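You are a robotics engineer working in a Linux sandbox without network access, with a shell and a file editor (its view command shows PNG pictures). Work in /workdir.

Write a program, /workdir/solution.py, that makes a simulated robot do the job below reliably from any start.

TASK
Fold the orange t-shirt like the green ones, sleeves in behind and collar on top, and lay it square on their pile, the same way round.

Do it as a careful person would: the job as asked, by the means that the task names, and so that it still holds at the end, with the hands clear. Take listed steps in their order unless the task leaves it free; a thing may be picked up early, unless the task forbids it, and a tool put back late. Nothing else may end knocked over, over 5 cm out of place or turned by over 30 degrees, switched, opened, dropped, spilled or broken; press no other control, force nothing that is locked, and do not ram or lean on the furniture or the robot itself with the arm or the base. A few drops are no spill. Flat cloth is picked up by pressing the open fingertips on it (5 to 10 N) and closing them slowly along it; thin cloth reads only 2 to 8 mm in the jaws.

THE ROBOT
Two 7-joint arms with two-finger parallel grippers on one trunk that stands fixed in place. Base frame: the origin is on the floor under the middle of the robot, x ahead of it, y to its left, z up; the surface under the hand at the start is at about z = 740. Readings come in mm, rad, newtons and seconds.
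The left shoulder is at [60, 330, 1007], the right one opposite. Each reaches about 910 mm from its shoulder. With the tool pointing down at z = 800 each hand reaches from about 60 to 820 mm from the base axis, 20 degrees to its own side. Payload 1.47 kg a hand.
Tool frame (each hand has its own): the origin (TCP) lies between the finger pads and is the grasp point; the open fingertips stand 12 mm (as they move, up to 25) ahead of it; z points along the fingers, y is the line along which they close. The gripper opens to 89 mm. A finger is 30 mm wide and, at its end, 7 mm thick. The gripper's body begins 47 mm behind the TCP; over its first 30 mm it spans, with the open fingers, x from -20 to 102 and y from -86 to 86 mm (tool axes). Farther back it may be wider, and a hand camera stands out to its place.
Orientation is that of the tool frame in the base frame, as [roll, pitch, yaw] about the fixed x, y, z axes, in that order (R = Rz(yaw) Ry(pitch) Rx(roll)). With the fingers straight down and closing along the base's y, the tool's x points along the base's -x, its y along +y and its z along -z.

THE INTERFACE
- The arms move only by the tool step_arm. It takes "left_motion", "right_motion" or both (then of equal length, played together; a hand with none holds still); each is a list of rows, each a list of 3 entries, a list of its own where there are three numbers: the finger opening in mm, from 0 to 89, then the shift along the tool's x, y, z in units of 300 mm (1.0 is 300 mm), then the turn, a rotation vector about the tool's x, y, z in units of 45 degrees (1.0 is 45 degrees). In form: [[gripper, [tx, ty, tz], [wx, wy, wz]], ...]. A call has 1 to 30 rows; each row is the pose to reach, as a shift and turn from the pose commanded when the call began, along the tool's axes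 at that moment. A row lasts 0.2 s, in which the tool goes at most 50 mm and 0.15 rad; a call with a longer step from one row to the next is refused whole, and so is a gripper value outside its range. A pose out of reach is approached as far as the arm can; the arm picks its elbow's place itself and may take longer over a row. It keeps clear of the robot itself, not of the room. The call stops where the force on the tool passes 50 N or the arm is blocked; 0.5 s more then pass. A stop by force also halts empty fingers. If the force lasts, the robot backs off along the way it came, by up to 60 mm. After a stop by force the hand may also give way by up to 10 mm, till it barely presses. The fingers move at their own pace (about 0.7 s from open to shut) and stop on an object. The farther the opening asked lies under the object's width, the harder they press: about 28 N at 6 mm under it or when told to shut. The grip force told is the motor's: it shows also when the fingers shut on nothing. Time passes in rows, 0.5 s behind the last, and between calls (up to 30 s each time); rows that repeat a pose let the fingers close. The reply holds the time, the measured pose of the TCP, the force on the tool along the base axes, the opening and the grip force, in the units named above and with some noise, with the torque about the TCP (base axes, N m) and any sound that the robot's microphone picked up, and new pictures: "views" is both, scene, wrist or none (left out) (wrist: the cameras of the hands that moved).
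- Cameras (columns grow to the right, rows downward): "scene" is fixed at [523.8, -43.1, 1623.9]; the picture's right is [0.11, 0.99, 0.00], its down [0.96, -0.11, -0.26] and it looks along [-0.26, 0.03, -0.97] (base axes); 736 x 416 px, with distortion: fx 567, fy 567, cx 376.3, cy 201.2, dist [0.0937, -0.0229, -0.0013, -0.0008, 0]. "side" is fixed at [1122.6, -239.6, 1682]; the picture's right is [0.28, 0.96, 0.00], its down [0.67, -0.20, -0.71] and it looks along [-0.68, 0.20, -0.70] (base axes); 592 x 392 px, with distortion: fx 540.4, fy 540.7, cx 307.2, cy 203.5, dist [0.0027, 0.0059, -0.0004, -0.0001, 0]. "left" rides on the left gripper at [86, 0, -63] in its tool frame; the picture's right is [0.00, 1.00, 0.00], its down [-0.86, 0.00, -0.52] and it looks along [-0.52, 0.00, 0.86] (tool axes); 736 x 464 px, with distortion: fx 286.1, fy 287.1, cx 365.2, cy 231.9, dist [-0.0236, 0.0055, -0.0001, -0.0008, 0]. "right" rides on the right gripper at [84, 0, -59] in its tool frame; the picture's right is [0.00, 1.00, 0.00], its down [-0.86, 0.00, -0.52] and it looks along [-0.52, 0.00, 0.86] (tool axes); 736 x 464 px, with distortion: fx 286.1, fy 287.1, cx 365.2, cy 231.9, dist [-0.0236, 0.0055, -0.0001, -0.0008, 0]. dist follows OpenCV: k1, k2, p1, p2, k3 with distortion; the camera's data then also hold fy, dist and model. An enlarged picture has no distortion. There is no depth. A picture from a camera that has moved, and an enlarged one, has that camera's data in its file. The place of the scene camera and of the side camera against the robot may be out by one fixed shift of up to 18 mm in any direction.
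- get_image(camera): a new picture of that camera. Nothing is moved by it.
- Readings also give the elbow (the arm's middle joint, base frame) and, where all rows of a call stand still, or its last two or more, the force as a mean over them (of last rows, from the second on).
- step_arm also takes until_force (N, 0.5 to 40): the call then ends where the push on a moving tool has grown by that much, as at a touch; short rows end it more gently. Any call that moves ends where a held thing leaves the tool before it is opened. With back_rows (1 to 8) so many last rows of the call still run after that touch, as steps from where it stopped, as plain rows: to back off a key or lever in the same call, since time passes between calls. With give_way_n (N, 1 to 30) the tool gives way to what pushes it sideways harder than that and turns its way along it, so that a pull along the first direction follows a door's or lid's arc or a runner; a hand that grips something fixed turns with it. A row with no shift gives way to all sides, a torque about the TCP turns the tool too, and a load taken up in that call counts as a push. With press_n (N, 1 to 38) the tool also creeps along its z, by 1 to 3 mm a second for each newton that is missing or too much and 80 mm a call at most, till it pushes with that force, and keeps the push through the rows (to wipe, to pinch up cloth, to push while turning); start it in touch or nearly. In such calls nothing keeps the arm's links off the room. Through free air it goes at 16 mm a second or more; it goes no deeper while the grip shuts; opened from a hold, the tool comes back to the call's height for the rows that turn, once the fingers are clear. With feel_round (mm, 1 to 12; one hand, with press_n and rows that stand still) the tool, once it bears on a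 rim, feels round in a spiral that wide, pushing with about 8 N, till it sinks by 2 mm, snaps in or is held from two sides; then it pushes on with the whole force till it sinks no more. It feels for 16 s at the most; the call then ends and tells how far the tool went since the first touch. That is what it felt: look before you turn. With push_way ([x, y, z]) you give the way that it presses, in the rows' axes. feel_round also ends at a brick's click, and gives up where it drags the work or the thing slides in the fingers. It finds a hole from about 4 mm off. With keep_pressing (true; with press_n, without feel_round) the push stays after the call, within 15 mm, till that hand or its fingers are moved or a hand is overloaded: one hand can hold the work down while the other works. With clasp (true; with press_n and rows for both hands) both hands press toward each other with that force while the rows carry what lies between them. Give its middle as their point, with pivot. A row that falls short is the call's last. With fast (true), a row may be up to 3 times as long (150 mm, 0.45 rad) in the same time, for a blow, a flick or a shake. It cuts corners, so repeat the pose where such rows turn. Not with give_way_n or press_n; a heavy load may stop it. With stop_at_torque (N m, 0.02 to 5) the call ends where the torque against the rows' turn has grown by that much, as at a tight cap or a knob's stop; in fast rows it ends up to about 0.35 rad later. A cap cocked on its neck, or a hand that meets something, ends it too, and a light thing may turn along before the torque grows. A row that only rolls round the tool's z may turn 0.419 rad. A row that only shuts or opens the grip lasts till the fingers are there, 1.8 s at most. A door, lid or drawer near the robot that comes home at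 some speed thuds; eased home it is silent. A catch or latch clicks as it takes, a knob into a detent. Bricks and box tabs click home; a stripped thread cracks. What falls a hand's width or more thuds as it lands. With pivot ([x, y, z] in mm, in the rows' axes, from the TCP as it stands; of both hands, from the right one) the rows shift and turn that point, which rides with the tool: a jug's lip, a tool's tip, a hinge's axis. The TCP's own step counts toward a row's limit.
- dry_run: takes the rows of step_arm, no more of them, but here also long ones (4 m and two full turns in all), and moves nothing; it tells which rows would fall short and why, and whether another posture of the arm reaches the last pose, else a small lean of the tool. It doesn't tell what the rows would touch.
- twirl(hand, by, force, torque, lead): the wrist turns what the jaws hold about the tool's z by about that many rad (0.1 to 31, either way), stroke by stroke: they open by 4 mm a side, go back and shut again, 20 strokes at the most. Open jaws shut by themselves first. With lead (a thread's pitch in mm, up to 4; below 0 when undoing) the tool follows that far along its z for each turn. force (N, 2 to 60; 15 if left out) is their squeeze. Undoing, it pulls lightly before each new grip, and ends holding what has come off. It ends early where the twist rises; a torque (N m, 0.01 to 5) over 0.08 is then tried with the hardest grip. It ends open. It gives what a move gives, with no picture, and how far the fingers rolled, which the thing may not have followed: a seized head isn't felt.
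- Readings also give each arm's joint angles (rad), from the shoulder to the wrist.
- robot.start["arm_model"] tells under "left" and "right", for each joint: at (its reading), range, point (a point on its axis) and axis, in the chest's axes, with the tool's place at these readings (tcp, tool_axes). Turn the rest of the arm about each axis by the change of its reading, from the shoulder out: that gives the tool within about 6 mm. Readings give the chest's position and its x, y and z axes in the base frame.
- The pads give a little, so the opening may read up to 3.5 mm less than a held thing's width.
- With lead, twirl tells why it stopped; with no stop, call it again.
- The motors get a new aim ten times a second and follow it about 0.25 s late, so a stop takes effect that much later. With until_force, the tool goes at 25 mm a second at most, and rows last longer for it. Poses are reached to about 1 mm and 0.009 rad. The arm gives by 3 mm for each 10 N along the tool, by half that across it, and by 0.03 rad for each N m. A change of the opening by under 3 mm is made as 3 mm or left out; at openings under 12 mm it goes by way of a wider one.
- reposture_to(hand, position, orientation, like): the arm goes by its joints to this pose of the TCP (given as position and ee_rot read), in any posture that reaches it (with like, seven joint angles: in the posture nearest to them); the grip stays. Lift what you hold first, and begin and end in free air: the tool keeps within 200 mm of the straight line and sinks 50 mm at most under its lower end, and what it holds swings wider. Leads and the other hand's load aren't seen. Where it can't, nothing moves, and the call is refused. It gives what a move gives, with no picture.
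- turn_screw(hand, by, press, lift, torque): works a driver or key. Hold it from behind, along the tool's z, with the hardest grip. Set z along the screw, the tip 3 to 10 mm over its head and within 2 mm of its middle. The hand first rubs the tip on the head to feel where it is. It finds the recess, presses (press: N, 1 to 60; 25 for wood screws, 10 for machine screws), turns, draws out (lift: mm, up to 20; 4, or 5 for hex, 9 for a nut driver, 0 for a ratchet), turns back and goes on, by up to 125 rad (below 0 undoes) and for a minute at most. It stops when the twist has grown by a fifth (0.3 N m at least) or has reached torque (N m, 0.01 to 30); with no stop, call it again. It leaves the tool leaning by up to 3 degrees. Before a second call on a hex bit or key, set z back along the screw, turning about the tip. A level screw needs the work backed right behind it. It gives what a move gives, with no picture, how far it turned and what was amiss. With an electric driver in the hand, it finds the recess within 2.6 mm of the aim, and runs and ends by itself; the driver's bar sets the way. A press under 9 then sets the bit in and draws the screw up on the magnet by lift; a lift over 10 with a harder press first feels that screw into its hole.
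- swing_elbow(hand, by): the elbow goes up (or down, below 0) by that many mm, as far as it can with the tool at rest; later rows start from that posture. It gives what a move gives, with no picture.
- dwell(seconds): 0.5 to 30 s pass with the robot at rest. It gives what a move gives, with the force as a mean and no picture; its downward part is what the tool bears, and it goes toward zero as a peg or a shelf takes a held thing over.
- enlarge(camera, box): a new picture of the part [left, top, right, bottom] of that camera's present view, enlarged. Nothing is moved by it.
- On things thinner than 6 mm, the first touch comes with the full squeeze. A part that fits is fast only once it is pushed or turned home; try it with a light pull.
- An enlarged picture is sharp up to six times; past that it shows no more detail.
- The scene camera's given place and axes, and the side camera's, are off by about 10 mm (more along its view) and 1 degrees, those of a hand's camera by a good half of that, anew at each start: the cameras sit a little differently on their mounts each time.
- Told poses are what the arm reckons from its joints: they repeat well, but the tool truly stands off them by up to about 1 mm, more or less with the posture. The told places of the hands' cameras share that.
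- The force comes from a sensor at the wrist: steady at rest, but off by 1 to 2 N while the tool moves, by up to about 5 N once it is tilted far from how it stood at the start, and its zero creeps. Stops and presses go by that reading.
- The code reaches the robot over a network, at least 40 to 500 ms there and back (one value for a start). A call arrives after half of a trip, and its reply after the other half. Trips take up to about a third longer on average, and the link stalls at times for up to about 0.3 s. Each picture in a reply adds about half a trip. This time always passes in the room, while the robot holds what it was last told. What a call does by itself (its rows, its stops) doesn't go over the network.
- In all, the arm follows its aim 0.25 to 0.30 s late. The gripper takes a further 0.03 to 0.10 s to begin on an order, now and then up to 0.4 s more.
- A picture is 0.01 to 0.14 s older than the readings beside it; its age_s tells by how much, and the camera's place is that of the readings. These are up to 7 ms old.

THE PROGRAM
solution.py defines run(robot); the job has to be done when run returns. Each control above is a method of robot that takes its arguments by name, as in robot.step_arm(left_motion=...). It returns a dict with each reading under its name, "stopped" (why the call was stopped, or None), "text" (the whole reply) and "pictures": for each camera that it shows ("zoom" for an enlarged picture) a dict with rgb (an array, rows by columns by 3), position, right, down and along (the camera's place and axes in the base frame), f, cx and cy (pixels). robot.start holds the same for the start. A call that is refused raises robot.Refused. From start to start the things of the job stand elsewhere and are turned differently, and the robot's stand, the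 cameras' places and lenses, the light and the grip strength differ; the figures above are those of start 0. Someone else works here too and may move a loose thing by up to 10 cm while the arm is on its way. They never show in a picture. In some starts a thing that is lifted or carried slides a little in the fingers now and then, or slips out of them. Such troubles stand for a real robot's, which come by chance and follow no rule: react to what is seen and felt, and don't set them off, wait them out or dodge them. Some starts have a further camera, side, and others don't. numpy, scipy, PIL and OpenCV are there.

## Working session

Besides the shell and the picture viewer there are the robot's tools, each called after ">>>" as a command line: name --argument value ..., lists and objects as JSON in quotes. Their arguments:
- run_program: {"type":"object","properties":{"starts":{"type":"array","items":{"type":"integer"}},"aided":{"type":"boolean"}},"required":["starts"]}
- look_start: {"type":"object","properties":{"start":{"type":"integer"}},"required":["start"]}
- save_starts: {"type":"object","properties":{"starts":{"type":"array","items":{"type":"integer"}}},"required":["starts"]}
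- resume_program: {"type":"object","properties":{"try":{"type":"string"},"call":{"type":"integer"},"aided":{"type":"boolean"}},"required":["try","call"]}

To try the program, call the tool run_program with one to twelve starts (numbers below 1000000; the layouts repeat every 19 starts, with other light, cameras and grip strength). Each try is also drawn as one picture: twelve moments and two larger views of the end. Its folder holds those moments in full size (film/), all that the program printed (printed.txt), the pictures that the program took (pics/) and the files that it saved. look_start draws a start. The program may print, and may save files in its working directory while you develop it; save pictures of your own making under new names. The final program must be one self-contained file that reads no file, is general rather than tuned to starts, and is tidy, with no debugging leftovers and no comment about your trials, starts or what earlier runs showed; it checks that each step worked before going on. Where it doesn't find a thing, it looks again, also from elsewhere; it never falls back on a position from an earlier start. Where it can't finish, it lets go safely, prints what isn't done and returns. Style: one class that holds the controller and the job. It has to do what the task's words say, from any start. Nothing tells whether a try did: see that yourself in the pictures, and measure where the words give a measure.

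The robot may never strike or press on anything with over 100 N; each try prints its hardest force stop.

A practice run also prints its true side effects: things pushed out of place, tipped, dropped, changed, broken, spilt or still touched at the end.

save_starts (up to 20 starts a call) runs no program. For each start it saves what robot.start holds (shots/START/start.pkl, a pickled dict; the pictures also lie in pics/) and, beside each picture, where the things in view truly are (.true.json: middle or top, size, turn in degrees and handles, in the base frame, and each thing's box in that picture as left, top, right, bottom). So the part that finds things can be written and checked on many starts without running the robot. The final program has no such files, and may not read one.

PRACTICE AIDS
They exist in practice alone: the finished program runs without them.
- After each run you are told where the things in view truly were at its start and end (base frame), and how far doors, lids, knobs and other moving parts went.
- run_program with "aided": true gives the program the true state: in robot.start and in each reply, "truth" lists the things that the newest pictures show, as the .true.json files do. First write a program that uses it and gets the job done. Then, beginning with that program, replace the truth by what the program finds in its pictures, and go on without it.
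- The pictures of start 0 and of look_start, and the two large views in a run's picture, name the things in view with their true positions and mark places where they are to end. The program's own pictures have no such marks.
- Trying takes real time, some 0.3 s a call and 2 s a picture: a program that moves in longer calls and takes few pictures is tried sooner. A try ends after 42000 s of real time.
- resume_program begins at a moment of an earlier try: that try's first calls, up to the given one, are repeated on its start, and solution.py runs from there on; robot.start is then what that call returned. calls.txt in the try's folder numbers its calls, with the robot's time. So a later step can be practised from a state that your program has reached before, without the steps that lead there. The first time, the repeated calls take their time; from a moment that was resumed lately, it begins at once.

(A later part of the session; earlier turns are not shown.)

```bash
cd /workdir && cat dev/main.py
```

```text
"""Fold the orange t-shirt like the green ones and lay it on their pile.

The shirt lies face up. Each side is pinched along its fold line, lifted until it hangs
and laid down over itself, which tucks side and sleeve in behind. The strip that is left
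is pinched across its middle, so that it hangs in half, and is laid on the pile from the
collar end to the fold.

Lengths are in mm and angles in degrees. A frame is (x, y, heading) on the table; in it,
u runs from a garment's near edge toward its collar and v to the left.
"""
import cv2
import numpy as np
from scipy.optimize import least_squares
from scipy.spatial import cKDTree
from scipy.spatial.transform import Rotation

TABLE = 740.0
TIP = 25.0                      # shut fingertips ahead of the TCP
DOWN = np.diag([-1.0, 1.0, -1.0])
BASE = np.zeros(3)
SIDE = {'left': 1, 'right': -1}


class Trouble(Exception):
    """A step that did not work and cannot be made good."""


def turn(axis, degrees):
    return Rotation.from_euler(axis, degrees, degrees=True).as_matrix()


def to_base(frame, points):
    return np.asarray(points, float) @ turn('z', frame[2])[:2, :2].T + frame[:2]


def to_frame(frame, points):
    return (np.asarray(points, float) - frame[:2]) @ turn('z', frame[2])[:2, :2]


def shifted(frame, u=0.0, v=0.0, heading=0.0):
    return np.r_[to_base(frame, [u, v]), frame[2] + heading]


def camera_axes(picture):
    return np.array([picture[key] for key in ('right', 'down', 'along')], float).T


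def hand_pose(frame, u, v, z, spin, lean=0.0, pitch=0.0):
    """The TCP's pose with the fingertips at (u, v, z), leaning toward +v, pitched toward +u."""
    axes = turn('z', frame[2]) @ turn('y', -pitch) @ turn('x', lean) @ turn('z', spin) @ DOWN
    return np.r_[to_base(frame, [u, v]), z] - TIP * axes[:, 2], axes


class ShirtFolder:
    CLOTH = TABLE + 5           # height of the shirt's outline on the table
    DRAW = 45.0                 # the first fold is drawn this far past its line
    LAST_DRAW = -8.0            # the second only just gets taut, or it would unroll the first
    HAND_ROOM = 130.0           # what a leaning hand needs beside a fold
    FOLD_LOSS = 14.0            # length that the cross fold's bend takes up
    GRIP_INSET = 24.0           # the strip is pinched this far inside its edges
    GRIP_LEAN = 20.0
    LAY_LEAN = 33.0
    GATHER = 26.0               # each hand moves in by this, as the hanging ends tend to spread
    SIZE_TOLERANCE = 25.0
    STICK_TOLERANCE = 15.0

    def __init__(self, robot):
        self.robot = robot
        self.state = robot.start
        self.arms = robot.start['arm_model']
        self.chest = np.array(robot.start['chest position'], float)
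        self.opening = {hand: 89.0 for hand in SIDE}
        self.cameras = {}               # each hand camera's place and axes in its tool frame
        for hand in SIDE:
            place, axes = self.pose(hand)
            picture = robot.start['pictures'][hand]
            self.cameras[hand] = axes.T @ (picture['position'] - place), axes.T @ camera_axes(picture)
        eye, axes = self.cameras['right']
        picture = robot.start['pictures']['right']
        top_row = np.arctan2(-axes[0, 2], axes[2, 2]) - np.arctan(picture['cy'] / picture['f'])
        fingertips = np.arctan2(eye[0] - 15, 12 - eye[2])
        self.camera_tilt = np.degrees(top_row + fingertips) / 2     # of the view's clear middle
        self.mount = np.zeros(6)        # correction of the right camera: turn (rad), shift
        self.shirt = self.outline = None                # the orange shirt's frame, its outline in it
        self.length = self.half_span = None             # of the open shirt
        self.pile = self.pile_outline = self.pile_length = self.pile_width = None
        self.pile_top = TABLE + 40
        self.to_do = ['fold in the first side', 'fold in the second side', 'lay it square on the pile']

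    # ------------------------------------------------------------------ kinematics

    def forward(self, hand, joints):
        """The TCP's place and axes, and each joint's point and axis."""
        arm = self.arms[hand]
        points = np.array(arm['point']) + self.chest
        axes = np.array(arm['axis'])
        turns = Rotation.from_rotvec(axes * (joints - arm['at'])[:, None]).as_matrix()
        rot, shift = np.eye(3), np.zeros(3)
        for i in range(7):
            point = rot @ points[i] + shift
            axes[i] = rot @ axes[i]
            rot = rot @ turns[i]
            shift = point - rot @ points[i]
            points[i] = point
        tool = rot @ np.array(arm['tool_axes']).T
        return rot @ (arm['tcp'] + self.chest) + shift, tool, points, axes

    def posture(self, hand, pose):
        """Elbow-up joint angles for a pose, and by how much they miss it."""
        place, tool = pose
        low, high = np.array(self.arms[hand]['range']).T
        shoulder = self.arms[hand]['point'][0] + self.chest
        bearing = -SIDE[hand] * np.arctan2(place[1] - shoulder[1], place[0] - shoulder[0])
        seed = np.array([bearing - 0.3, 0.4, 0.3, 1.9, 0.0, 1.0, 0.0])
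        pull = 0.3 * np.array([1, 0.1, 1, 0, 0.3, 0, 0])
        joints = seed.copy()
        for step in range(40):
            tcp, rot, points, axes = self.forward(hand, joints)
            error = np.r_[(place - tcp) / 300, Rotation.from_matrix(tool @ rot.T).as_rotvec()]
            jacobian = np.vstack([np.cross(axes, tcp - points).T / 300, axes.T])
            inverse = jacobian.T @ np.linalg.inv(jacobian @ jacobian.T + 1e-3 * np.eye(6))
            change = inverse @ error
            if step < 30:
                change += (np.eye(7) - inverse @ jacobian) @ (pull * (seed - joints))
            joints += change * 0.3 / max(0.3, np.abs(change).max())
            joints[6] = (joints[6] + np.pi) % (2 * np.pi) - np.pi
            joints[:6] = np.clip(joints, low + 0.03, high - 0.03)[:6]
        return joints, 300 * np.linalg.norm(error)

    def strain(self, hand, pose):
        """0 for a pose well within reach and clear of the other arm's base, else more."""
        joints, miss = self.posture(hand, pose)
        wrist = self.forward(hand, joints)[2][[4, 6]]
        other = self.arms['left' if hand == 'right' else 'right']['point'][0] + self.chest
        gap = np.linalg.norm(wrist[:, :2] - other[:2], axis=1).min()
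        bend = max(0.0, 0.95 - joints[3], joints[3] - 2.95)
        return max(0.0, miss - 2) + 50 * bend + max(0.0, 180 - gap)

    def easiest(self, hand, options, poses):
        """The first option whose poses are all easy to reach, else the least strained."""
        strains = []
        for option in options:
            strains.append(sum(self.strain(hand, pose) for pose in poses(option)))
            if strains[-1] == 0:
                break
        return options[int(np.argmin(strains))]

    # ---------------------------------------------------------------------- motion

    def pose(self, hand):
        return (np.array(self.state[hand + '_position'], float),
                Rotation.from_euler('xyz', self.state[hand + '_ee_rot']).as_matrix())

    def play(self, paths, **options):
        """Run (place, axes, opening) rows for one or both hands; False if cut short."""
        for first in range(0, len(next(iter(paths.values()))), 30):
            motions = {}
            for hand, path in paths.items():
                place, axes = self.pose(hand)
                motions[hand + '_motion'] = [
                    [float(opening), (axes.T @ (p - place) / 300).tolist(),
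                     (Rotation.from_matrix(axes.T @ r).as_rotvec() / (np.pi / 4)).tolist()]
                    for p, r, opening in path[first:first + 30]]
                self.opening[hand] = motions[hand + '_motion'][-1][0]
            self.state = self.robot.step_arm(**motions, **options)
            misses = [np.linalg.norm(self.pose(hand)[0] - path[first:first + 30][-1][0])
                      for hand, path in paths.items()]
            if self.state['stopped'] or (max(misses) > 20 and 'press_n' not in options):
                return False
        return True

    def move(self, routes, opening=None, step=40.0, **options):
        """Take the hands through their lists of poses together, in straight lines."""
        paths = {hand: [] for hand in routes}
        last = {hand: self.pose(hand) for hand in routes}
        for goals in zip(*routes.values()):
            legs = {hand: (goal[0] - last[hand][0], Rotation.from_matrix(last[hand][1].T @ goal[1]))
                    for hand, goal in zip(routes, goals)}
            rows = int(np.ceil(max(max(np.linalg.norm(shift) / step, rot.magnitude() / 0.12, 1)
                                   for shift, rot in legs.values())))
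            for hand, (shift, rot) in legs.items():
                place, axes = last[hand]
                width = self.opening[hand] if opening is None else opening
                paths[hand] += [(place + shift * f, axes @ Rotation.from_rotvec(rot.as_rotvec() * f).as_matrix(), width)
                                for f in np.arange(1, rows + 1) / rows]
            last = dict(zip(routes, goals))
        return self.play(paths, **options)

    def set_opening(self, hands, opening):
        self.play({hand: [(*self.pose(hand), opening)] for hand in hands})

    def travel(self, hand, pose):
        """Bring an empty hand to a pose in free air, with the elbow up."""
        try:
            self.state = self.robot.reposture_to(
                hand=hand, position=pose[0].tolist(), like=self.posture(hand, pose)[0].tolist(),
                orientation=Rotation.from_matrix(pose[1]).as_euler('xyz').tolist())
        except self.robot.Refused:
            self.move({hand: [pose]})
        return np.linalg.norm(self.pose(hand)[0] - pose[0]) < 10

    def park(self, hand):
        self.travel(hand, hand_pose(BASE, 400, 430 * SIDE[hand], TABLE + 280, 135))

    def holds(self, hand):
        return 1.5 < self.state[hand + '_gripper_width'] < 20

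    def pinch(self, opening):
        """Press the open fingertips on the cloth and shut them slowly along it.

        A hand that comes out empty tries again, pressing harder.
        """
        widths = [opening] * 4 + list(np.arange(opening - 4.5, 12, -4.5)) + [0.0, 0.0]
        hands = list(SIDE)
        for force in (7, 9, 10):
            self.play({hand: [(*self.pose(hand), width) for width in widths] for hand in hands}, press_n=force)
            hands = [hand for hand in SIDE if not self.holds(hand)]
            if not hands or force == 10:
                break
            raised = {hand: [(self.pose(hand)[0] + [0, 0, 8], self.pose(hand)[1])] for hand in hands}
            self.move(raised)
            self.set_opening(hands, opening)
        return all(self.holds(hand) for hand in SIDE)

    def carry(self, routes, step):
        """Move with the cloth in both hands; False if that was cut short or a hand lost it."""
        return self.move(routes, step=step) and all(self.holds(hand) for hand in SIDE)

    def let_go(self):
        """Set down what the hands hold, open them and lift them straight up."""
        for hand in SIDE:
            place, axes = self.pose(hand)
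            if self.holds(hand) and place[2] > TABLE + 60:
                self.move({hand: [(np.r_[place[:2], TABLE + 60], axes)]}, step=10, until_force=4)
        self.set_opening(SIDE, 40)
        self.rise()

    def rise(self):
        for hand in SIDE:
            place, axes = self.pose(hand)
            if place[2] < TABLE + 160:
                self.move({hand: [(np.r_[place[:2], TABLE + 190], axes)]})
        self.set_opening(SIDE, 89)

    # ---------------------------------------------------------------------- seeing

    @staticmethod
    def colour_mask(rgb, colour):
        hsv = cv2.cvtColor(rgb, cv2.COLOR_RGB2HSV)
        grey = (hsv[..., 1] < 70) & (hsv[..., 2] > 90) & (hsv[..., 2] < 250)
        white = np.median(rgb[grey], axis=0) if grey.mean() > 0.05 else np.ones(3)
        image = cv2.GaussianBlur((rgb * (white.mean() / white)).astype(np.float32), (0, 0), 0.8)
        red, green, blue = np.moveaxis(image, -1, 0)
        total = red + green + blue + 30
        if colour == 'orange':
            mask = ((red - np.maximum(green, blue)) / total > 0.11) & (red > 65)
        else:
            mask = (green - np.maximum(red, 0.9 * blue)) / total > 0.06
            if mask.any():      # the lit top of the pile, without its dark sides
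                mask &= green > 0.55 * np.percentile(green[mask], 70)
        return cv2.morphologyEx(mask.astype(np.uint8), cv2.MORPH_OPEN, np.ones((3, 3), np.uint8))

    def blind_spots(self, picture, camera):
        """Where an edge says nothing of the cloth: the picture's rim and the hand's fingers."""
        blind = np.ones(picture['rgb'].shape[:2], np.uint8)
        blind[4:-4, 4:-4] = 0
        if camera in SIDE:
            eye, axes = self.cameras[camera]
            half = self.state[camera + '_gripper_width'] / 2
            parts = [[[x, side * y, z] for x in (-22, 22) for z, outer in ((TIP + 4, 16), (-30, 45))
                      for y in (half - 8, half + outer)] for side in (1, -1)]
            parts.append([[x, y, -40] for x in (-30, 40) for y in (-90, 90)])
            for corners in parts:
                seen = (corners - eye) @ axes
                pixels = seen[:, :2] / seen[:, 2:] * picture['f'] + [picture['cx'], picture['cy']]
                cv2.fillConvexPoly(blind, cv2.convexHull(pixels.astype(np.int32)), 1)
        return blind > 0

    def on_plane(self, view, z, mount=None):
        """Where a view's rays meet the height z."""
        if mount is None:
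            mount = self.mount if view['camera'] == 'right' else np.zeros(6)
        rays = view['rays'] @ (view['axes'] @ Rotation.from_rotvec(mount[:3]).as_matrix()).T
        eye = view['eye'] + view['axes'] @ mount[3:]
        return eye[:2] + rays[:, :2] * ((z - eye[2]) / np.minimum(rays[:, 2:], -1e-3))

    def view(self, camera, colour, picture=None):
        """The rays to the outline of the largest patch of that colour on the table."""
        picture = picture or self.robot.get_image(camera=camera)['pictures'][camera]
        lens = np.array([[picture['f'], 0, picture['cx']],
                         [0, picture.get('fy', picture['f']), picture['cy']], [0, 0, 1]])
        distortion = np.array(picture.get('dist', np.zeros(5)), float)
        blind = self.blind_spots(picture, camera)
        best = {'camera': camera, 'eye': np.array(picture['position'], float), 'axes': camera_axes(picture),
                'rays': np.zeros((0, 3)), 'area': 0.0, 'middle': None, 'whole': False}
        if colour == 'green':
            blind |= cv2.dilate(self.colour_mask(picture['rgb'], 'orange'), np.ones((15, 15), np.uint8)) > 0
        mask = self.colour_mask(picture['rgb'], colour)
        for contour in cv2.findContours(mask, cv2.RETR_EXTERNAL, cv2.CHAIN_APPROX_NONE)[0]:
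< truncated lines 301-424 >
...5:
            return None
        return shifted(frame, *to_frame(back, [0, 0]), -back[2])

    def survey_shirt(self):
        """Calibrate on the open shirt and measure it."""
        self.park('left')
        for _ in range(3):
            views = self.shirt_views(self.find('orange'))
            aside = self.look('orange', views[0]['middle'] - [60, 230], 120, 330)
            if aside['area'] > 8000 and self.calibrate(views + [aside]):
                outline = np.vstack([self.on_plane(view, self.CLOTH) for view in views])
                self.shirt = self.mirror_frame(outline)
                if self.shirt is not None:
                    self.outline = to_frame(self.shirt, outline)
                    self.length, self.half_span = np.abs(self.outline).max(axis=0)
                    return
        raise Trouble('the orange shirt does not lie open with its hem toward me')

    def relocate(self, guess, model):
        """Find the shirt again, by the part of its outline that has kept its shape."""
        self.park('left')
        for attempt in range(3):
            spot = self.find('orange') if attempt else to_base(guess, [self.length / 2, 0])
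            outline = np.vstack([self.on_plane(view, self.CLOTH) for view in self.shirt_views(spot)])
            frame, share = self.register(model, outline, guess)
            if share > 0.7:
                self.shirt, self.outline = frame, to_frame(frame, outline)
                return
            guess = np.r_[guess[:2] + outline.mean(axis=0) - to_base(guess, [self.length / 2, 0]), frame[2]]
        raise Trouble('the orange shirt is rumpled')

    def survey_pile(self):
        """Measure the top shirt of the pile, from straight above it."""
        spot = self.find('green') if self.pile is None else to_base(self.pile, [self.pile_length / 2, 0])
        for spin in (-90, -90, -90, -135, -135, -135):
            view = self.look('green', spot, spin, 390)
            if view['area'] < 8000:
                spot = self.find('green')
                continue
            outline = self.on_plane(view, self.pile_top - 10)
            middle, _, angle = cv2.minAreaRect(outline.astype(np.float32))

            def raggedness(heading):
                u, v = to_frame(np.r_[middle, heading], outline).T
                return np.std(u[(u > u.max() - 45) & (np.abs(v) < 0.8 * v.max())])
            collar = max(((angle + quarter + 180) % 360 - 180 for quarter in (0, 90, 180, 270)), key=raggedness)
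            if view['whole'] and np.linalg.norm(middle - spot) < 30 and abs(collar) < 75:
                self.pile, self.pile_length, self.pile_width = self.square_up(outline, collar)
                self.pile_outline = to_frame(self.pile, outline)
                return
            spot = np.array(middle)
        raise Trouble('the pile is not to be seen whole, with its collars away from me')

    def feel_pile_top(self):
        """Touch the pile to learn its height, and measure it anew at that height."""
        def over(z):
            return hand_pose(self.pile, self.pile_length / 2, 0, z, -135)
        for _ in range(3):
            self.travel('right', over(TABLE + 170))
            self.move({'right': [over(TABLE + 110)]}, opening=0)
            self.move({'right': [over(TABLE + 5)]}, step=4, until_force=4)
            top = self.pose('right')[0][2] - TIP
            self.move({'right': [over(TABLE + 170)]})
            self.set_opening(['right'], 89)
            touched = TABLE + 12 < top < TABLE + 100
            if touched:
                self.pile_top = top
            self.survey_pile()
            if touched:
                return
        raise Trouble('the top of the pile is not to be felt')

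    # --------------------------------------------------------------------- folding

    def fold_line(self):
        """The (u, v) at which a side is pinched, at the hem and at the shoulder."""
        half = self.pile_width / 2
        u, v = self.outline.T
        shoulder = u[np.abs(np.abs(v) - half) < 4].max()
        return np.array([[22, half + 0.5], [shoulder - 23, half - 2.5]])

    def room_to_pile(self, side):
        """How far the shirt can be drawn to that side before the hands come near the pile."""
        u, v = to_frame(self.shirt, to_base(self.pile, self.pile_outline)).T
        beside = (u > -30) & (side * v > 0)
        return np.min(side * v[beside], initial=np.inf) - self.pile_width / 2 - self.HAND_ROOM

    def first_fold(self):
        """Which side goes first, and how far it is drawn past its line.

        The draw smooths the fold and takes the shirt along. That is used to bring the shirt
        before the robot, and to make room for the second fold.
        """
        side = -1 if self.shirt[1] > 0 else 1
        if self.room_to_pile(side) < 0:
            side = -side
        wanted = max(self.DRAW, -side * self.shirt[1] - 15, self.LAST_DRAW - self.room_to_pile(-side))
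        return side, max(0.0, min(wanted, self.room_to_pile(side)))

    def fold_side(self, side, line, draw):
        """Pinch one side on its line, lift it till it hangs and lay it down over itself."""
        far, near = ('left', 'right') if side > 0 else ('right', 'left')
        spots = {}
        for hand, (u, v) in zip((near, far), line):
            beside = self.outline[np.abs(self.outline[:, 0] - u) < 15, 1]
            spots[hand] = u, min(v, np.max(side * beside, initial=0) - 8)
        flap = self.half_span - line[1][1]
        lift = flap - 10 if draw < 0 else flap + 15     # the second lift leaves the first fold lying
        path = {'hover': (0, 150, 0), 'touch': (0, 2, 0), 'up': (-10, 33, 0), 'hang': (10 - flap, lift, 1),
                'low': (min(draw, self.DRAW) - 10, 20, 1), 'down': (draw, 13, 1), 'out': (draw + 35, 30, 1),
                'off': (draw + 35, 150, 0.3)}           # outward, upward, share of the lean

        def pose(hand, name, tilt):
            (u, v), (outward, rise, leaning), (lean, pitch) = spots[hand], path[name], tilt
            taut = 2.5 * leaning * (1 if hand == far else -1)
            return hand_pose(self.shirt, u + taut, side * (v + outward), TABLE + rise + 15 * np.sin(np.radians(pitch)),
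                             180, -side * lean * leaning, pitch)

        def best_tilt(hand):
            room = cKDTree(self.pile_outline).query(to_frame(self.pile, pose(hand, 'down', (0, 0))[0][:2]))[0]
            leans = (35, 25, 15, 5) if room > self.HAND_ROOM + 10 else (15, 5)
            options = sorted(((lean, pitch) for lean in leans for pitch in (0, 10, 20, 30)),
                             key=lambda tilt: tilt[1] - tilt[0])
            return self.easiest(hand, options, lambda tilt: [pose(hand, name, tilt) for name in ('touch', 'hang', 'out')])
        tilts = {hand: best_tilt(hand) for hand in SIDE}

        def routes(*names):
            return {hand: [pose(hand, name, tilts[hand]) for name in names] for hand in SIDE}
        if not self.hover(routes('hover')):
            return False
        self.move(routes('hover', 'touch'), opening=36)
        if not self.pinch(36):
            self.let_go()
            return False
        self.carry(routes('up', 'hang'), 20)
        laid = self.carry(routes('low', 'down'), 17)
        self.set_opening(SIDE, 20)
        self.move(routes('out'), step=12)
        self.move(routes('off'))
        self.rise()
        return laid

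    def hover(self, routes):
        """Bring both hands over the shirt; False if they do not get there or it has been moved."""
        arrived = [self.travel(hand, routes[hand][0]) for hand in ('right', 'left')]
        if not arrived[0]:
            arrived[0] = self.travel('right', routes['right'][0])
        return all(arrived) and self.has_moved('orange', self.shirt, self.outline, self.CLOTH) is None

    def tuck_in(self, side, line, draw):
        """Fold a side in behind, until nothing of it shows beyond its line."""
        for _ in range(4):
            kept = self.outline[side * self.outline[:, 1] < 50]
            drawn = self.fold_side(side, line, draw)
            self.relocate(shifted(self.shirt, v=side * (draw + 10) * drawn), kept)
            if np.max(side * self.outline[:, 1]) < line[:, 1].max() + 25:
                self.to_do.pop(0)
                return
            draw = min(draw, self.DRAW)
        raise Trouble('a side of the shirt does not stay folded in')

    def laying_route(self, hand, grip, hang):
        """One hand's poses from over the pile's collar end, down to its near end and away."""
        def pose(u, rise, tilt, inward):
            return hand_pose(self.pile, u, SIDE[hand] * (grip - inward), self.pile_top + rise, 90,
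                             -SIDE[hand] * tilt[0], tilt[1])
        begin, end, lean = self.pile_length, 19, self.LAY_LEAN
        far = self.easiest(hand, [(lean, 40), (lean, 47), (lean + 5, 52), (lean + 10, 60)],
                           lambda tilt: [pose(begin, hang + rise, tilt, self.GATHER) for rise in (25, 0)])
        near = self.easiest(hand, [(lean, 10), (lean, 0), (lean + 6, 0), (lean + 12, -10)],
                            lambda tilt: [pose(end, 24, tilt, 0)])
        middle, halfway = (begin + end) / 2, np.add(far, near) / 2
        return [pose(middle, hang + 35, halfway, self.GATHER),
                pose(begin, hang + 25, far, self.GATHER), pose(begin, hang, far, self.GATHER),
                pose(middle - 15, hang / 2 + 20, halfway, 0.7 * self.GATHER),
                pose(end + 4, 36, near, -1), pose(end, 24, near, -1),
                pose(end - 5, 60, near, -10), pose(end + 10, 150, near, -30)]

    def stack(self):
        """Pinch the strip across its middle and lay it on the pile; False if it was left lying."""
        strip, length, width = self.square_up(to_base(self.shirt, self.outline), self.shirt[2])
        fold = (length + self.length) / 2 - self.pile_length - self.FOLD_LOSS
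        hang = self.pile_length - 4
        grip = width / 2 - self.GRIP_INSET

        def at_strip(rise, inward=0.0, pitch=0):
            return {hand: [hand_pose(strip, fold, SIDE[hand] * (grip - inward), TABLE + rise, 90,
                                     -SIDE[hand] * self.GRIP_LEAN, pitch)] for hand in SIDE}

        def laying(first, last):
            return {hand: route[first:last] for hand, route in routes.items()}
        routes = {hand: self.laying_route(hand, grip, hang) for hand in SIDE}
        if not self.hover(at_strip(160, -60)):
            return False
        self.move(at_strip(80), opening=44)
        self.move(at_strip(6 + 15 * np.sin(np.radians(self.GRIP_LEAN))))
        if not (self.pinch(44) and self.carry(at_strip(50), 20)):
            self.let_go()
            return False
        if not (self.carry(at_strip(self.pile_top - TABLE + hang + 35, self.GATHER, 15), 20)
                and self.carry(laying(0, 1), 30)):
            raise Trouble('the shirt did not get to the pile in both hands')
        moved = self.has_moved('green', self.pile, self.pile_outline, self.pile_top - 10)
        if moved is not None:
            self.pile = moved
            routes = {hand: self.laying_route(hand, grip, hang) for hand in SIDE}
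        self.carry(laying(1, 2), 20)
        self.carry(laying(2, 6), 20)
        if max(self.pose(hand)[0][2] for hand in SIDE) > self.pile_top + 80:
            raise Trouble('the hands did not get down to the pile')
        self.set_opening(SIDE, 30)
        self.move(laying(6, 8), step=15)
        self.rise()
        self.park('left')
        return True

    def measure_stacked(self):
        """The stacked shirt's outline in the pile's frame."""
        for spin in (-90, -135, 180):
            view = self.look('orange', to_base(self.pile, [self.pile_length / 2, 0]), spin, 410)
            if view['area'] > 8000 and view['whole']:
                return to_frame(self.pile, self.on_plane(view, self.pile_top + 18))
        raise Trouble('the shirt is not to be seen on the pile')

    def bulge(self, outline, side):
        """The outermost point of a side, and the v along which most of that side runs."""
        u, v = outline.T
        along = (side * v > 50) & (u > 15) & (u < self.pile_length - 25)
        if not along.any():
            raise Trouble('the shirt lies beside the pile')
        return outline[np.argmax(side * v)], np.median(v[along])

    def pat(self, side, u, v):
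        """Push a bulge in with the open fingers, till its edge lies about at v."""
        def pose(outward, rise, spin):
            return hand_pose(self.pile, u, v + side * outward, self.pile_top + rise, spin, -side * 15)
        u = np.clip(u, 40, self.pile_length - 60)
        spin = self.easiest('right', (90, -90)[::-side], lambda spin: [pose(60, 130, spin), pose(0, 7, spin)])
        if self.travel('right', pose(60, 130, spin)):
            self.move({'right': [pose(60, 130, spin), pose(60, 7, spin)]}, opening=50)
            self.move({'right': [pose(-7, 7, spin)]}, step=10)
            self.move({'right': [pose(50, 15, spin), pose(60, 130, spin)]}, step=20)
            self.rise()

    def tidy(self):
        """Pat in what bulges at the sides, then check the shirt against the pile."""
        half = self.pile_width / 2 + 5          # the pile's dark rim is not in its outline
        outline = self.measure_stacked()
        for side in (1, -1, 1, -1):
            (u, v), edge = self.bulge(outline, side)
            if side * v > np.clip(side * edge + 11, half + 3, half + 9):
                self.pat(side, u, side * half)
                outline = self.measure_stacked()
        low, high = outline.min(axis=0), outline.max(axis=0)
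        edges = np.r_[[-4, -half] - low, high - [self.pile_length + 4, half]]
        sticking = max(abs(point[1] - edge) for point, edge in (self.bulge(outline, side) for side in (1, -1)))
        off = np.abs(np.r_[edges, edges[:2] + edges[2:]]).max()
        if off > self.SIZE_TOLERANCE or sticking > self.STICK_TOLERANCE:
            raise Trouble(f'the shirt lies {off:.0f} mm off the pile and sticks out by {sticking:.0f} mm')
        self.to_do.pop(0)

    def do_job(self):
        self.survey_shirt()
        self.survey_pile()
        self.feel_pile_top()
        line = self.fold_line()
        side, draw = self.first_fold()
        self.tuck_in(side, line - [0, 2], draw)
        self.tuck_in(-side, line, self.LAST_DRAW)
        for _ in range(4):
            self.survey_pile()
            if self.stack():
                return self.tidy()
            self.relocate(self.shirt, self.outline)
        raise Trouble('the folded strip cannot be picked up')

    def run(self):
        try:
            self.do_job()
            print('The orange shirt lies folded on the pile.')
        except (Trouble, self.robot.Refused) as trouble:
            print(f'Stopped: {trouble}. Not done: {", ".join(self.to_do)}.')
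            self.let_go()
        for hand in SIDE:
            self.park(hand)


def run(robot):
    ShirtFolder(robot).run()
```

```bash
cd /workdir && ls; ls runs 2>/dev/null | tail -30; cat dev/t5.py; cat dev/short.py; cat dev/tops.py; cat dev/mk.sh
```

```text
__pycache__
dev
mont.py
old
pics
runs
shots
solution.py
start0
viz
016_start1004
016_start1006
016_start1007
016_start1010
016_start1015
016_start1016
016_start1017
016_start1018
017_start1903
017_start1909
017_start1912
017_start3803
017_start3809
017_start3812
017_start5703
017_start5709
017_start5712
017_start7603
017_start7609
017_start7612
018_start11405
018_start11415
018_start13306
018_start13308
018_start15201
018_start17102
018_start19004
018_start20907
018_start22807
018_start24707

def stereo(s, tag):
    for v in (-60, 60):
        s.look('orange', to_base(s.pile, [s.pile_length / 2, v]), s.pile[2] - 90, 330)
    t = s.robot.truth.get('orange'); log('== END', tag, t and t['top_z'])
def press(s):
    for u, v, spin in ((15, -42, 180), (15, 42, 180), (130, 0, 180)):
        at = lambda rise: hand_pose(s.pile, u, v, s.pile_top + rise, spin)
        s.travel('right', at(110)); s.move({'right': [at(55)]}, opening=45)
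        s.move({'right': [at(0)]}, step=5, until_force=5); s.move({'right': [at(110)]}, step=20)
    s.rise()
def run(robot):
    k = start_number() // 1900 % 8
    spy = Spy(robot); s = traced(ShirtFolder(spy)); log('== variant', k)
    count = {'carry': 0, 'pile': 0}
    if k == 0:
        fl = s.fold_line
        def fold_line():
            s.shirt = shifted(s.shirt, 40, -50, 8); return fl()
        s.fold_line = fold_line
    if k in (1, 2):
        st = s.stack
        def stack():
            log('== END true pile', s.pile); s.pile = shifted(s.pile, *[(-30, 50, 10), (60, -20, -8)][k - 1]); return st()
        s.stack = stack
    if k in (3, 4, 5):
        when, hand, share = {3: (1, 'left', 0.5), 4: (3, 'left', 0.95), 5: (6, 'left', 0.4)}[k]
        ca, pl = s.carry, s.play
        def carry(routes, step):
            count['carry'] += 1
            if count['carry'] != when: return ca(routes, step)
            def play(paths, **o):
                s.play = pl
                pl({h: p[:int(len(p) * share)] for h, p in paths.items()}, **o)
                s.set_opening([hand], 40); s.set_opening([hand], 40); s.set_opening([hand], 0)
                return False
            s.play = play
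            return ca(routes, step)
        s.carry = carry
    s.run()
    if k >= 6:
        stereo(s, 'before'); press(s); stereo(s, 'after'); s.measure_stacked()
    portrait(s)
import sys,glob,re
ds=sorted(glob.glob(f'/workdir/runs/{sys.argv[1]}_start*'),key=lambda d:int(d.split('start')[-1]))
for d in ds:
    T=open(d+'/trace.txt').read().split('\n'); n=int(d.split('start')[-1])
    g=lambda k:[l[len(k)+4:] for l in T if l.startswith('== '+k)]
    print('#',n,'L',n%19,*g('variant'),*[re.sub(r'np.float64|[()]','',x)[:10] for x in g('first_fold')],'pinch',*[x.replace(' ','/') for x in g('pinch')],'mv',*[x.split(' ',1)[1].replace('None ','') for x in g('has_moved')],'tilt',''.join(re.sub(r'[^\d,-]|(?<=\.)0','',x.split(' ',1)[1])+' ' for x in g('tilt')))
    print('   S',g('shirt')[-1])
    for l in T:
        if '!!' in l and 'force on the tool changed' not in l or 'REFUSED' in l or 'FAILED' in l or l.startswith(('== END','== pat')): print('  ',l.strip()[:190])
# usage: tops.py run idx... -> rectified final views (idx from the end of the right-camera pictures); 's-N' = strip
import sys,glob,re; sys.path.insert(0,'/workdir/dev')
from rect import *
from scipy.spatial.transform import Rotation
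def nums(s): return [float(x) for x in re.findall(r'-?\d+\.?\d*(?:e-?\d+)?',s.replace('float64',''))]
def fix(c,m):
    A=np.array([c[k] for k in('right','down','along')]).T; c['position']=c['position']+A@m[3:]; A=A@Rotation.from_rotvec(m[:3],degrees=True).as_matrix()
    c['right'],c['down'],c['along']=A.T; return c
R=[]
for d in sorted(glob.glob(f'/workdir/runs/{sys.argv[1]}_start*'),key=lambda d:int(d.split('start')[-1])):
    T=open(d+'/trace.txt').read().split('\n')
    m=np.array(nums([l for l in T if 'mount' in l][-1])); p=nums([l for l in T if l.startswith('   pile ')][-1])
    fs=sorted(glob.glob(d+'/pics/*_right.png')); col=[]
    for k in sys.argv[2:]:
        if k[0]=='s':
            st=nums([l for l in T if 'locate_strip' in l][-1])
            b=top(fix(load(fs[int(k[1:])]),m),748,st[:2],st[2],(-15,460),(-122,122),1,grid=False)
            for v in (-90,90,0): cv2.line(b,(122+v,0),(122+v,999),(255,0,0),1)
        else:
            b=top(fix(load(fs[int(k)]),m),p[5]+18,p[:2],p[2],(-25,250),(-122,122),1,grid=False)
            cv2.rectangle(b,(122-94,250-226),(122+94,250+3),(255,0,0),1)
        col.append(b)
    cv2.putText(col[0],d.split('start')[-1],(2,14),0,.5,(0,0,0),1)
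    R.append(np.vstack(col))
if len(R)>6:
    while len(R)%2: R.append(R[0]*0)
    im=np.vstack([np.hstack(R[:len(R)//2]),np.hstack(R[len(R)//2:])]); im=cv2.resize(im,None,fx=.85,fy=.85,interpolation=cv2.INTER_AREA)
else: im=np.hstack(R)
cv2.imwrite('/workdir/viz/a.png',im)
#!/bin/bash
cd /workdir; cat dev/main.py dev/trace.py "$@" > solution.py; python3 -m py_compile solution.py
```

```bash
cd /workdir && sed -n 296,428p dev/main.py
```

```text
        if colour == 'green':
            blind |= cv2.dilate(self.colour_mask(picture['rgb'], 'orange'), np.ones((15, 15), np.uint8)) > 0
        mask = self.colour_mask(picture['rgb'], colour)
        for contour in cv2.findContours(mask, cv2.RETR_EXTERNAL, cv2.CHAIN_APPROX_NONE)[0]:
            if cv2.contourArea(contour) < 600:
                continue
            flat = cv2.undistortPoints(contour.astype(np.float32), lens, distortion)[:, 0]
            rays = np.c_[flat, np.ones(len(flat))]
            patch = cv2.moments(self.on_plane({**best, 'rays': rays}, TABLE).astype(np.float32))
            x, y = np.array([patch['m10'], patch['m01']]) / max(patch['m00'], 1)
            if patch['m00'] > best['area'] and 120 < x < 900 and abs(y) < 750:
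                clear = ~blind[contour[:, 0, 1], contour[:, 0, 0]]
                best.update(rays=rays[clear], area=patch['m00'], middle=np.array([x, y]), whole=clear.all())
        return best

    def look(self, colour, spot, spin, height):
        """The right camera's view from straight over a spot, as near that height as it gets."""
        eye = self.cameras['right'][0]

        def over(rise):
            axes = turn('z', spin) @ turn('y', self.camera_tilt) @ DOWN
            return np.r_[spot, TABLE + rise] - axes @ eye, axes
        rise = self.easiest('right', np.arange(height, 280, -40), lambda rise: [over(rise)])
        self.travel('right', over(rise))
        return self.view('right', colour)

    def find(self, colour):
        """Roughly where the cloth of that colour lies."""
        views = [self.view(camera, colour) for camera in ('scene', 'right')]
        for spot in ((450, -50), (420, -400), (420, 150), (560, -200)):
            best = max(views, key=lambda view: view['area'])
            if best['area'] > 8000:
                return best['middle']
            views = [self.look(colour, np.array(spot), -135, 520)]
        raise Trouble(f'no {colour} shirt is to be seen')

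    def shirt_views(self, spot):
        """Two views that show the shirt's whole outline between them."""
        first = self.look('orange', spot - [20, 40], -90, 490)
        if first['area'] < 8000:
            first = self.look('orange', self.find('orange') - [20, 40], -90, 490)
        if first['area'] < 8000:
            raise Trouble('the orange shirt is not to be seen')
        return [first, self.look('orange', first['middle'] - [0, 60], 180, 490)]

    def calibrate(self, views):
        """Correct the right camera's mount so that its views of the flat shirt agree."""
        spread = np.array([0.007] * 3 + [5.0] * 3)

        def disagreement(scaled):
            outlines = [self.on_plane(view, self.CLOTH, scaled * spread) for view in views]
            return np.concatenate([cKDTree(own).query(other[::6])[0].clip(0, 30)
                                   for own in outlines for other in outlines if other is not own])
        fit = least_squares(lambda scaled: np.r_[disagreement(scaled), 2 * scaled], np.zeros(6),
                            loss='cauchy', f_scale=4, max_nfev=40)
        agreed = np.percentile(disagreement(fit.x), 40) < 2.5 and np.abs(fit.x).max() < 6
        if agreed:
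            self.mount = fit.x * spread
        return agreed

    # ------------------------------------------------------------------- measuring

    @staticmethod
    def mirror_frame(outline):
        """The frame of a shirt lying open, on its line of symmetry and its hem."""
        tree, few = cKDTree(outline), outline[::10]
        middle = (outline.min(axis=0) + outline.max(axis=0)) / 2

        def axis(guess):
            return shifted(np.r_[middle, guess[1]], v=guess[0])

        def mismatch(guess):
            return tree.query(to_base(axis(guess), to_frame(axis(guess), few) * [1, -1]))[0]
        guesses = [(offset, heading) for offset in range(-80, 81, 10) for heading in range(-48, 49, 4)]
        guess = min(guesses, key=lambda guess: mismatch(guess).clip(0, 30).mean())
        fit = least_squares(mismatch, guess, loss='cauchy', f_scale=4)
        u, v = to_frame(axis(fit.x), outline).T
        hem = np.median(u[u < u.min() + 20])
        is_open = np.median(fit.fun) < 4 and u[np.abs(v).argmax()] > (hem + u.max()) / 2
        return shifted(axis(fit.x), u=hem) if is_open else None

    @staticmethod
    def register(model, outline, guess):
        """The frame in which the model's points lie on the outline, and the share that do."""
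        tree = cKDTree(outline)

        def gaps(frame):
            return tree.query(to_base(frame, model[::6]))[0]
        guesses = [shifted(guess, u, v) for u in range(-100, 101, 20) for v in range(-100, 101, 20)]
        guess = min(guesses, key=lambda frame: gaps(frame).clip(0, 40).mean())
        for scale in (15, 4):
            guess = least_squares(gaps, guess, loss='cauchy', f_scale=scale, x_scale=[1, 1, 0.2]).x
        return guess, np.mean(gaps(guess) < 10)

    @staticmethod
    def side_line(points, side, length):
        """(slope, offset) of a folded side, from the outline in the garment's frame."""
        u, v = points.T
        chosen = (side * v > 30) & (u > 0.1 * length) & (u < 0.78 * length)
        if chosen.sum() < 20:
            raise Trouble('a side of the garment is not to be seen')
        return np.polyfit(u[chosen], v[chosen], 1)

    def square_up(self, outline, heading):
        """The frame, length and mean width of a folded garment."""
        frame = np.array([0, 0, heading])
        for _ in range(3):
            points = to_frame(frame, outline)
            low, high = points.min(axis=0), points.max(axis=0)
            frame = shifted(frame, low[0], (low[1] + high[1]) / 2)
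            u, v = to_frame(frame, outline).T
            left, right = (self.side_line(np.c_[u, v], side, u.max()) for side in (1, -1))
            slope, offset = (left + right) / 2
            near = np.median(u[(np.abs(v) < 60) & (u < 40)])
            frame = shifted(frame, near, offset, np.degrees(np.arctan(slope)))
        length = to_frame(frame, outline)[:, 0].max()
        return frame, length, np.polyval(left - right, length / 2)

    def has_moved(self, colour, frame, outline, z):
        """The new frame of a garment, if the right camera shows it away from its place."""
        seen = self.on_plane(self.view('right', colour), z)
        seen = to_frame(frame, seen[np.linalg.norm(seen - self.pose('right')[0][:2], axis=1) < 330])
        if len(seen) < 150:
            return None
        share_in_place = np.mean(cKDTree(outline).query(seen)[0] < 10)
        back, share = self.register(seen, outline, BASE)
        distance = np.linalg.norm(to_base(back, seen) - seen, axis=1).mean()
        if share < 0.7 or share < share_in_place + 0.15 or distance < 15:
            return None
        return shifted(frame, *to_frame(back, [0, 0]), -back[2])

    def survey_shirt(self):
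        """Calibrate on the open shirt and measure it."""
```

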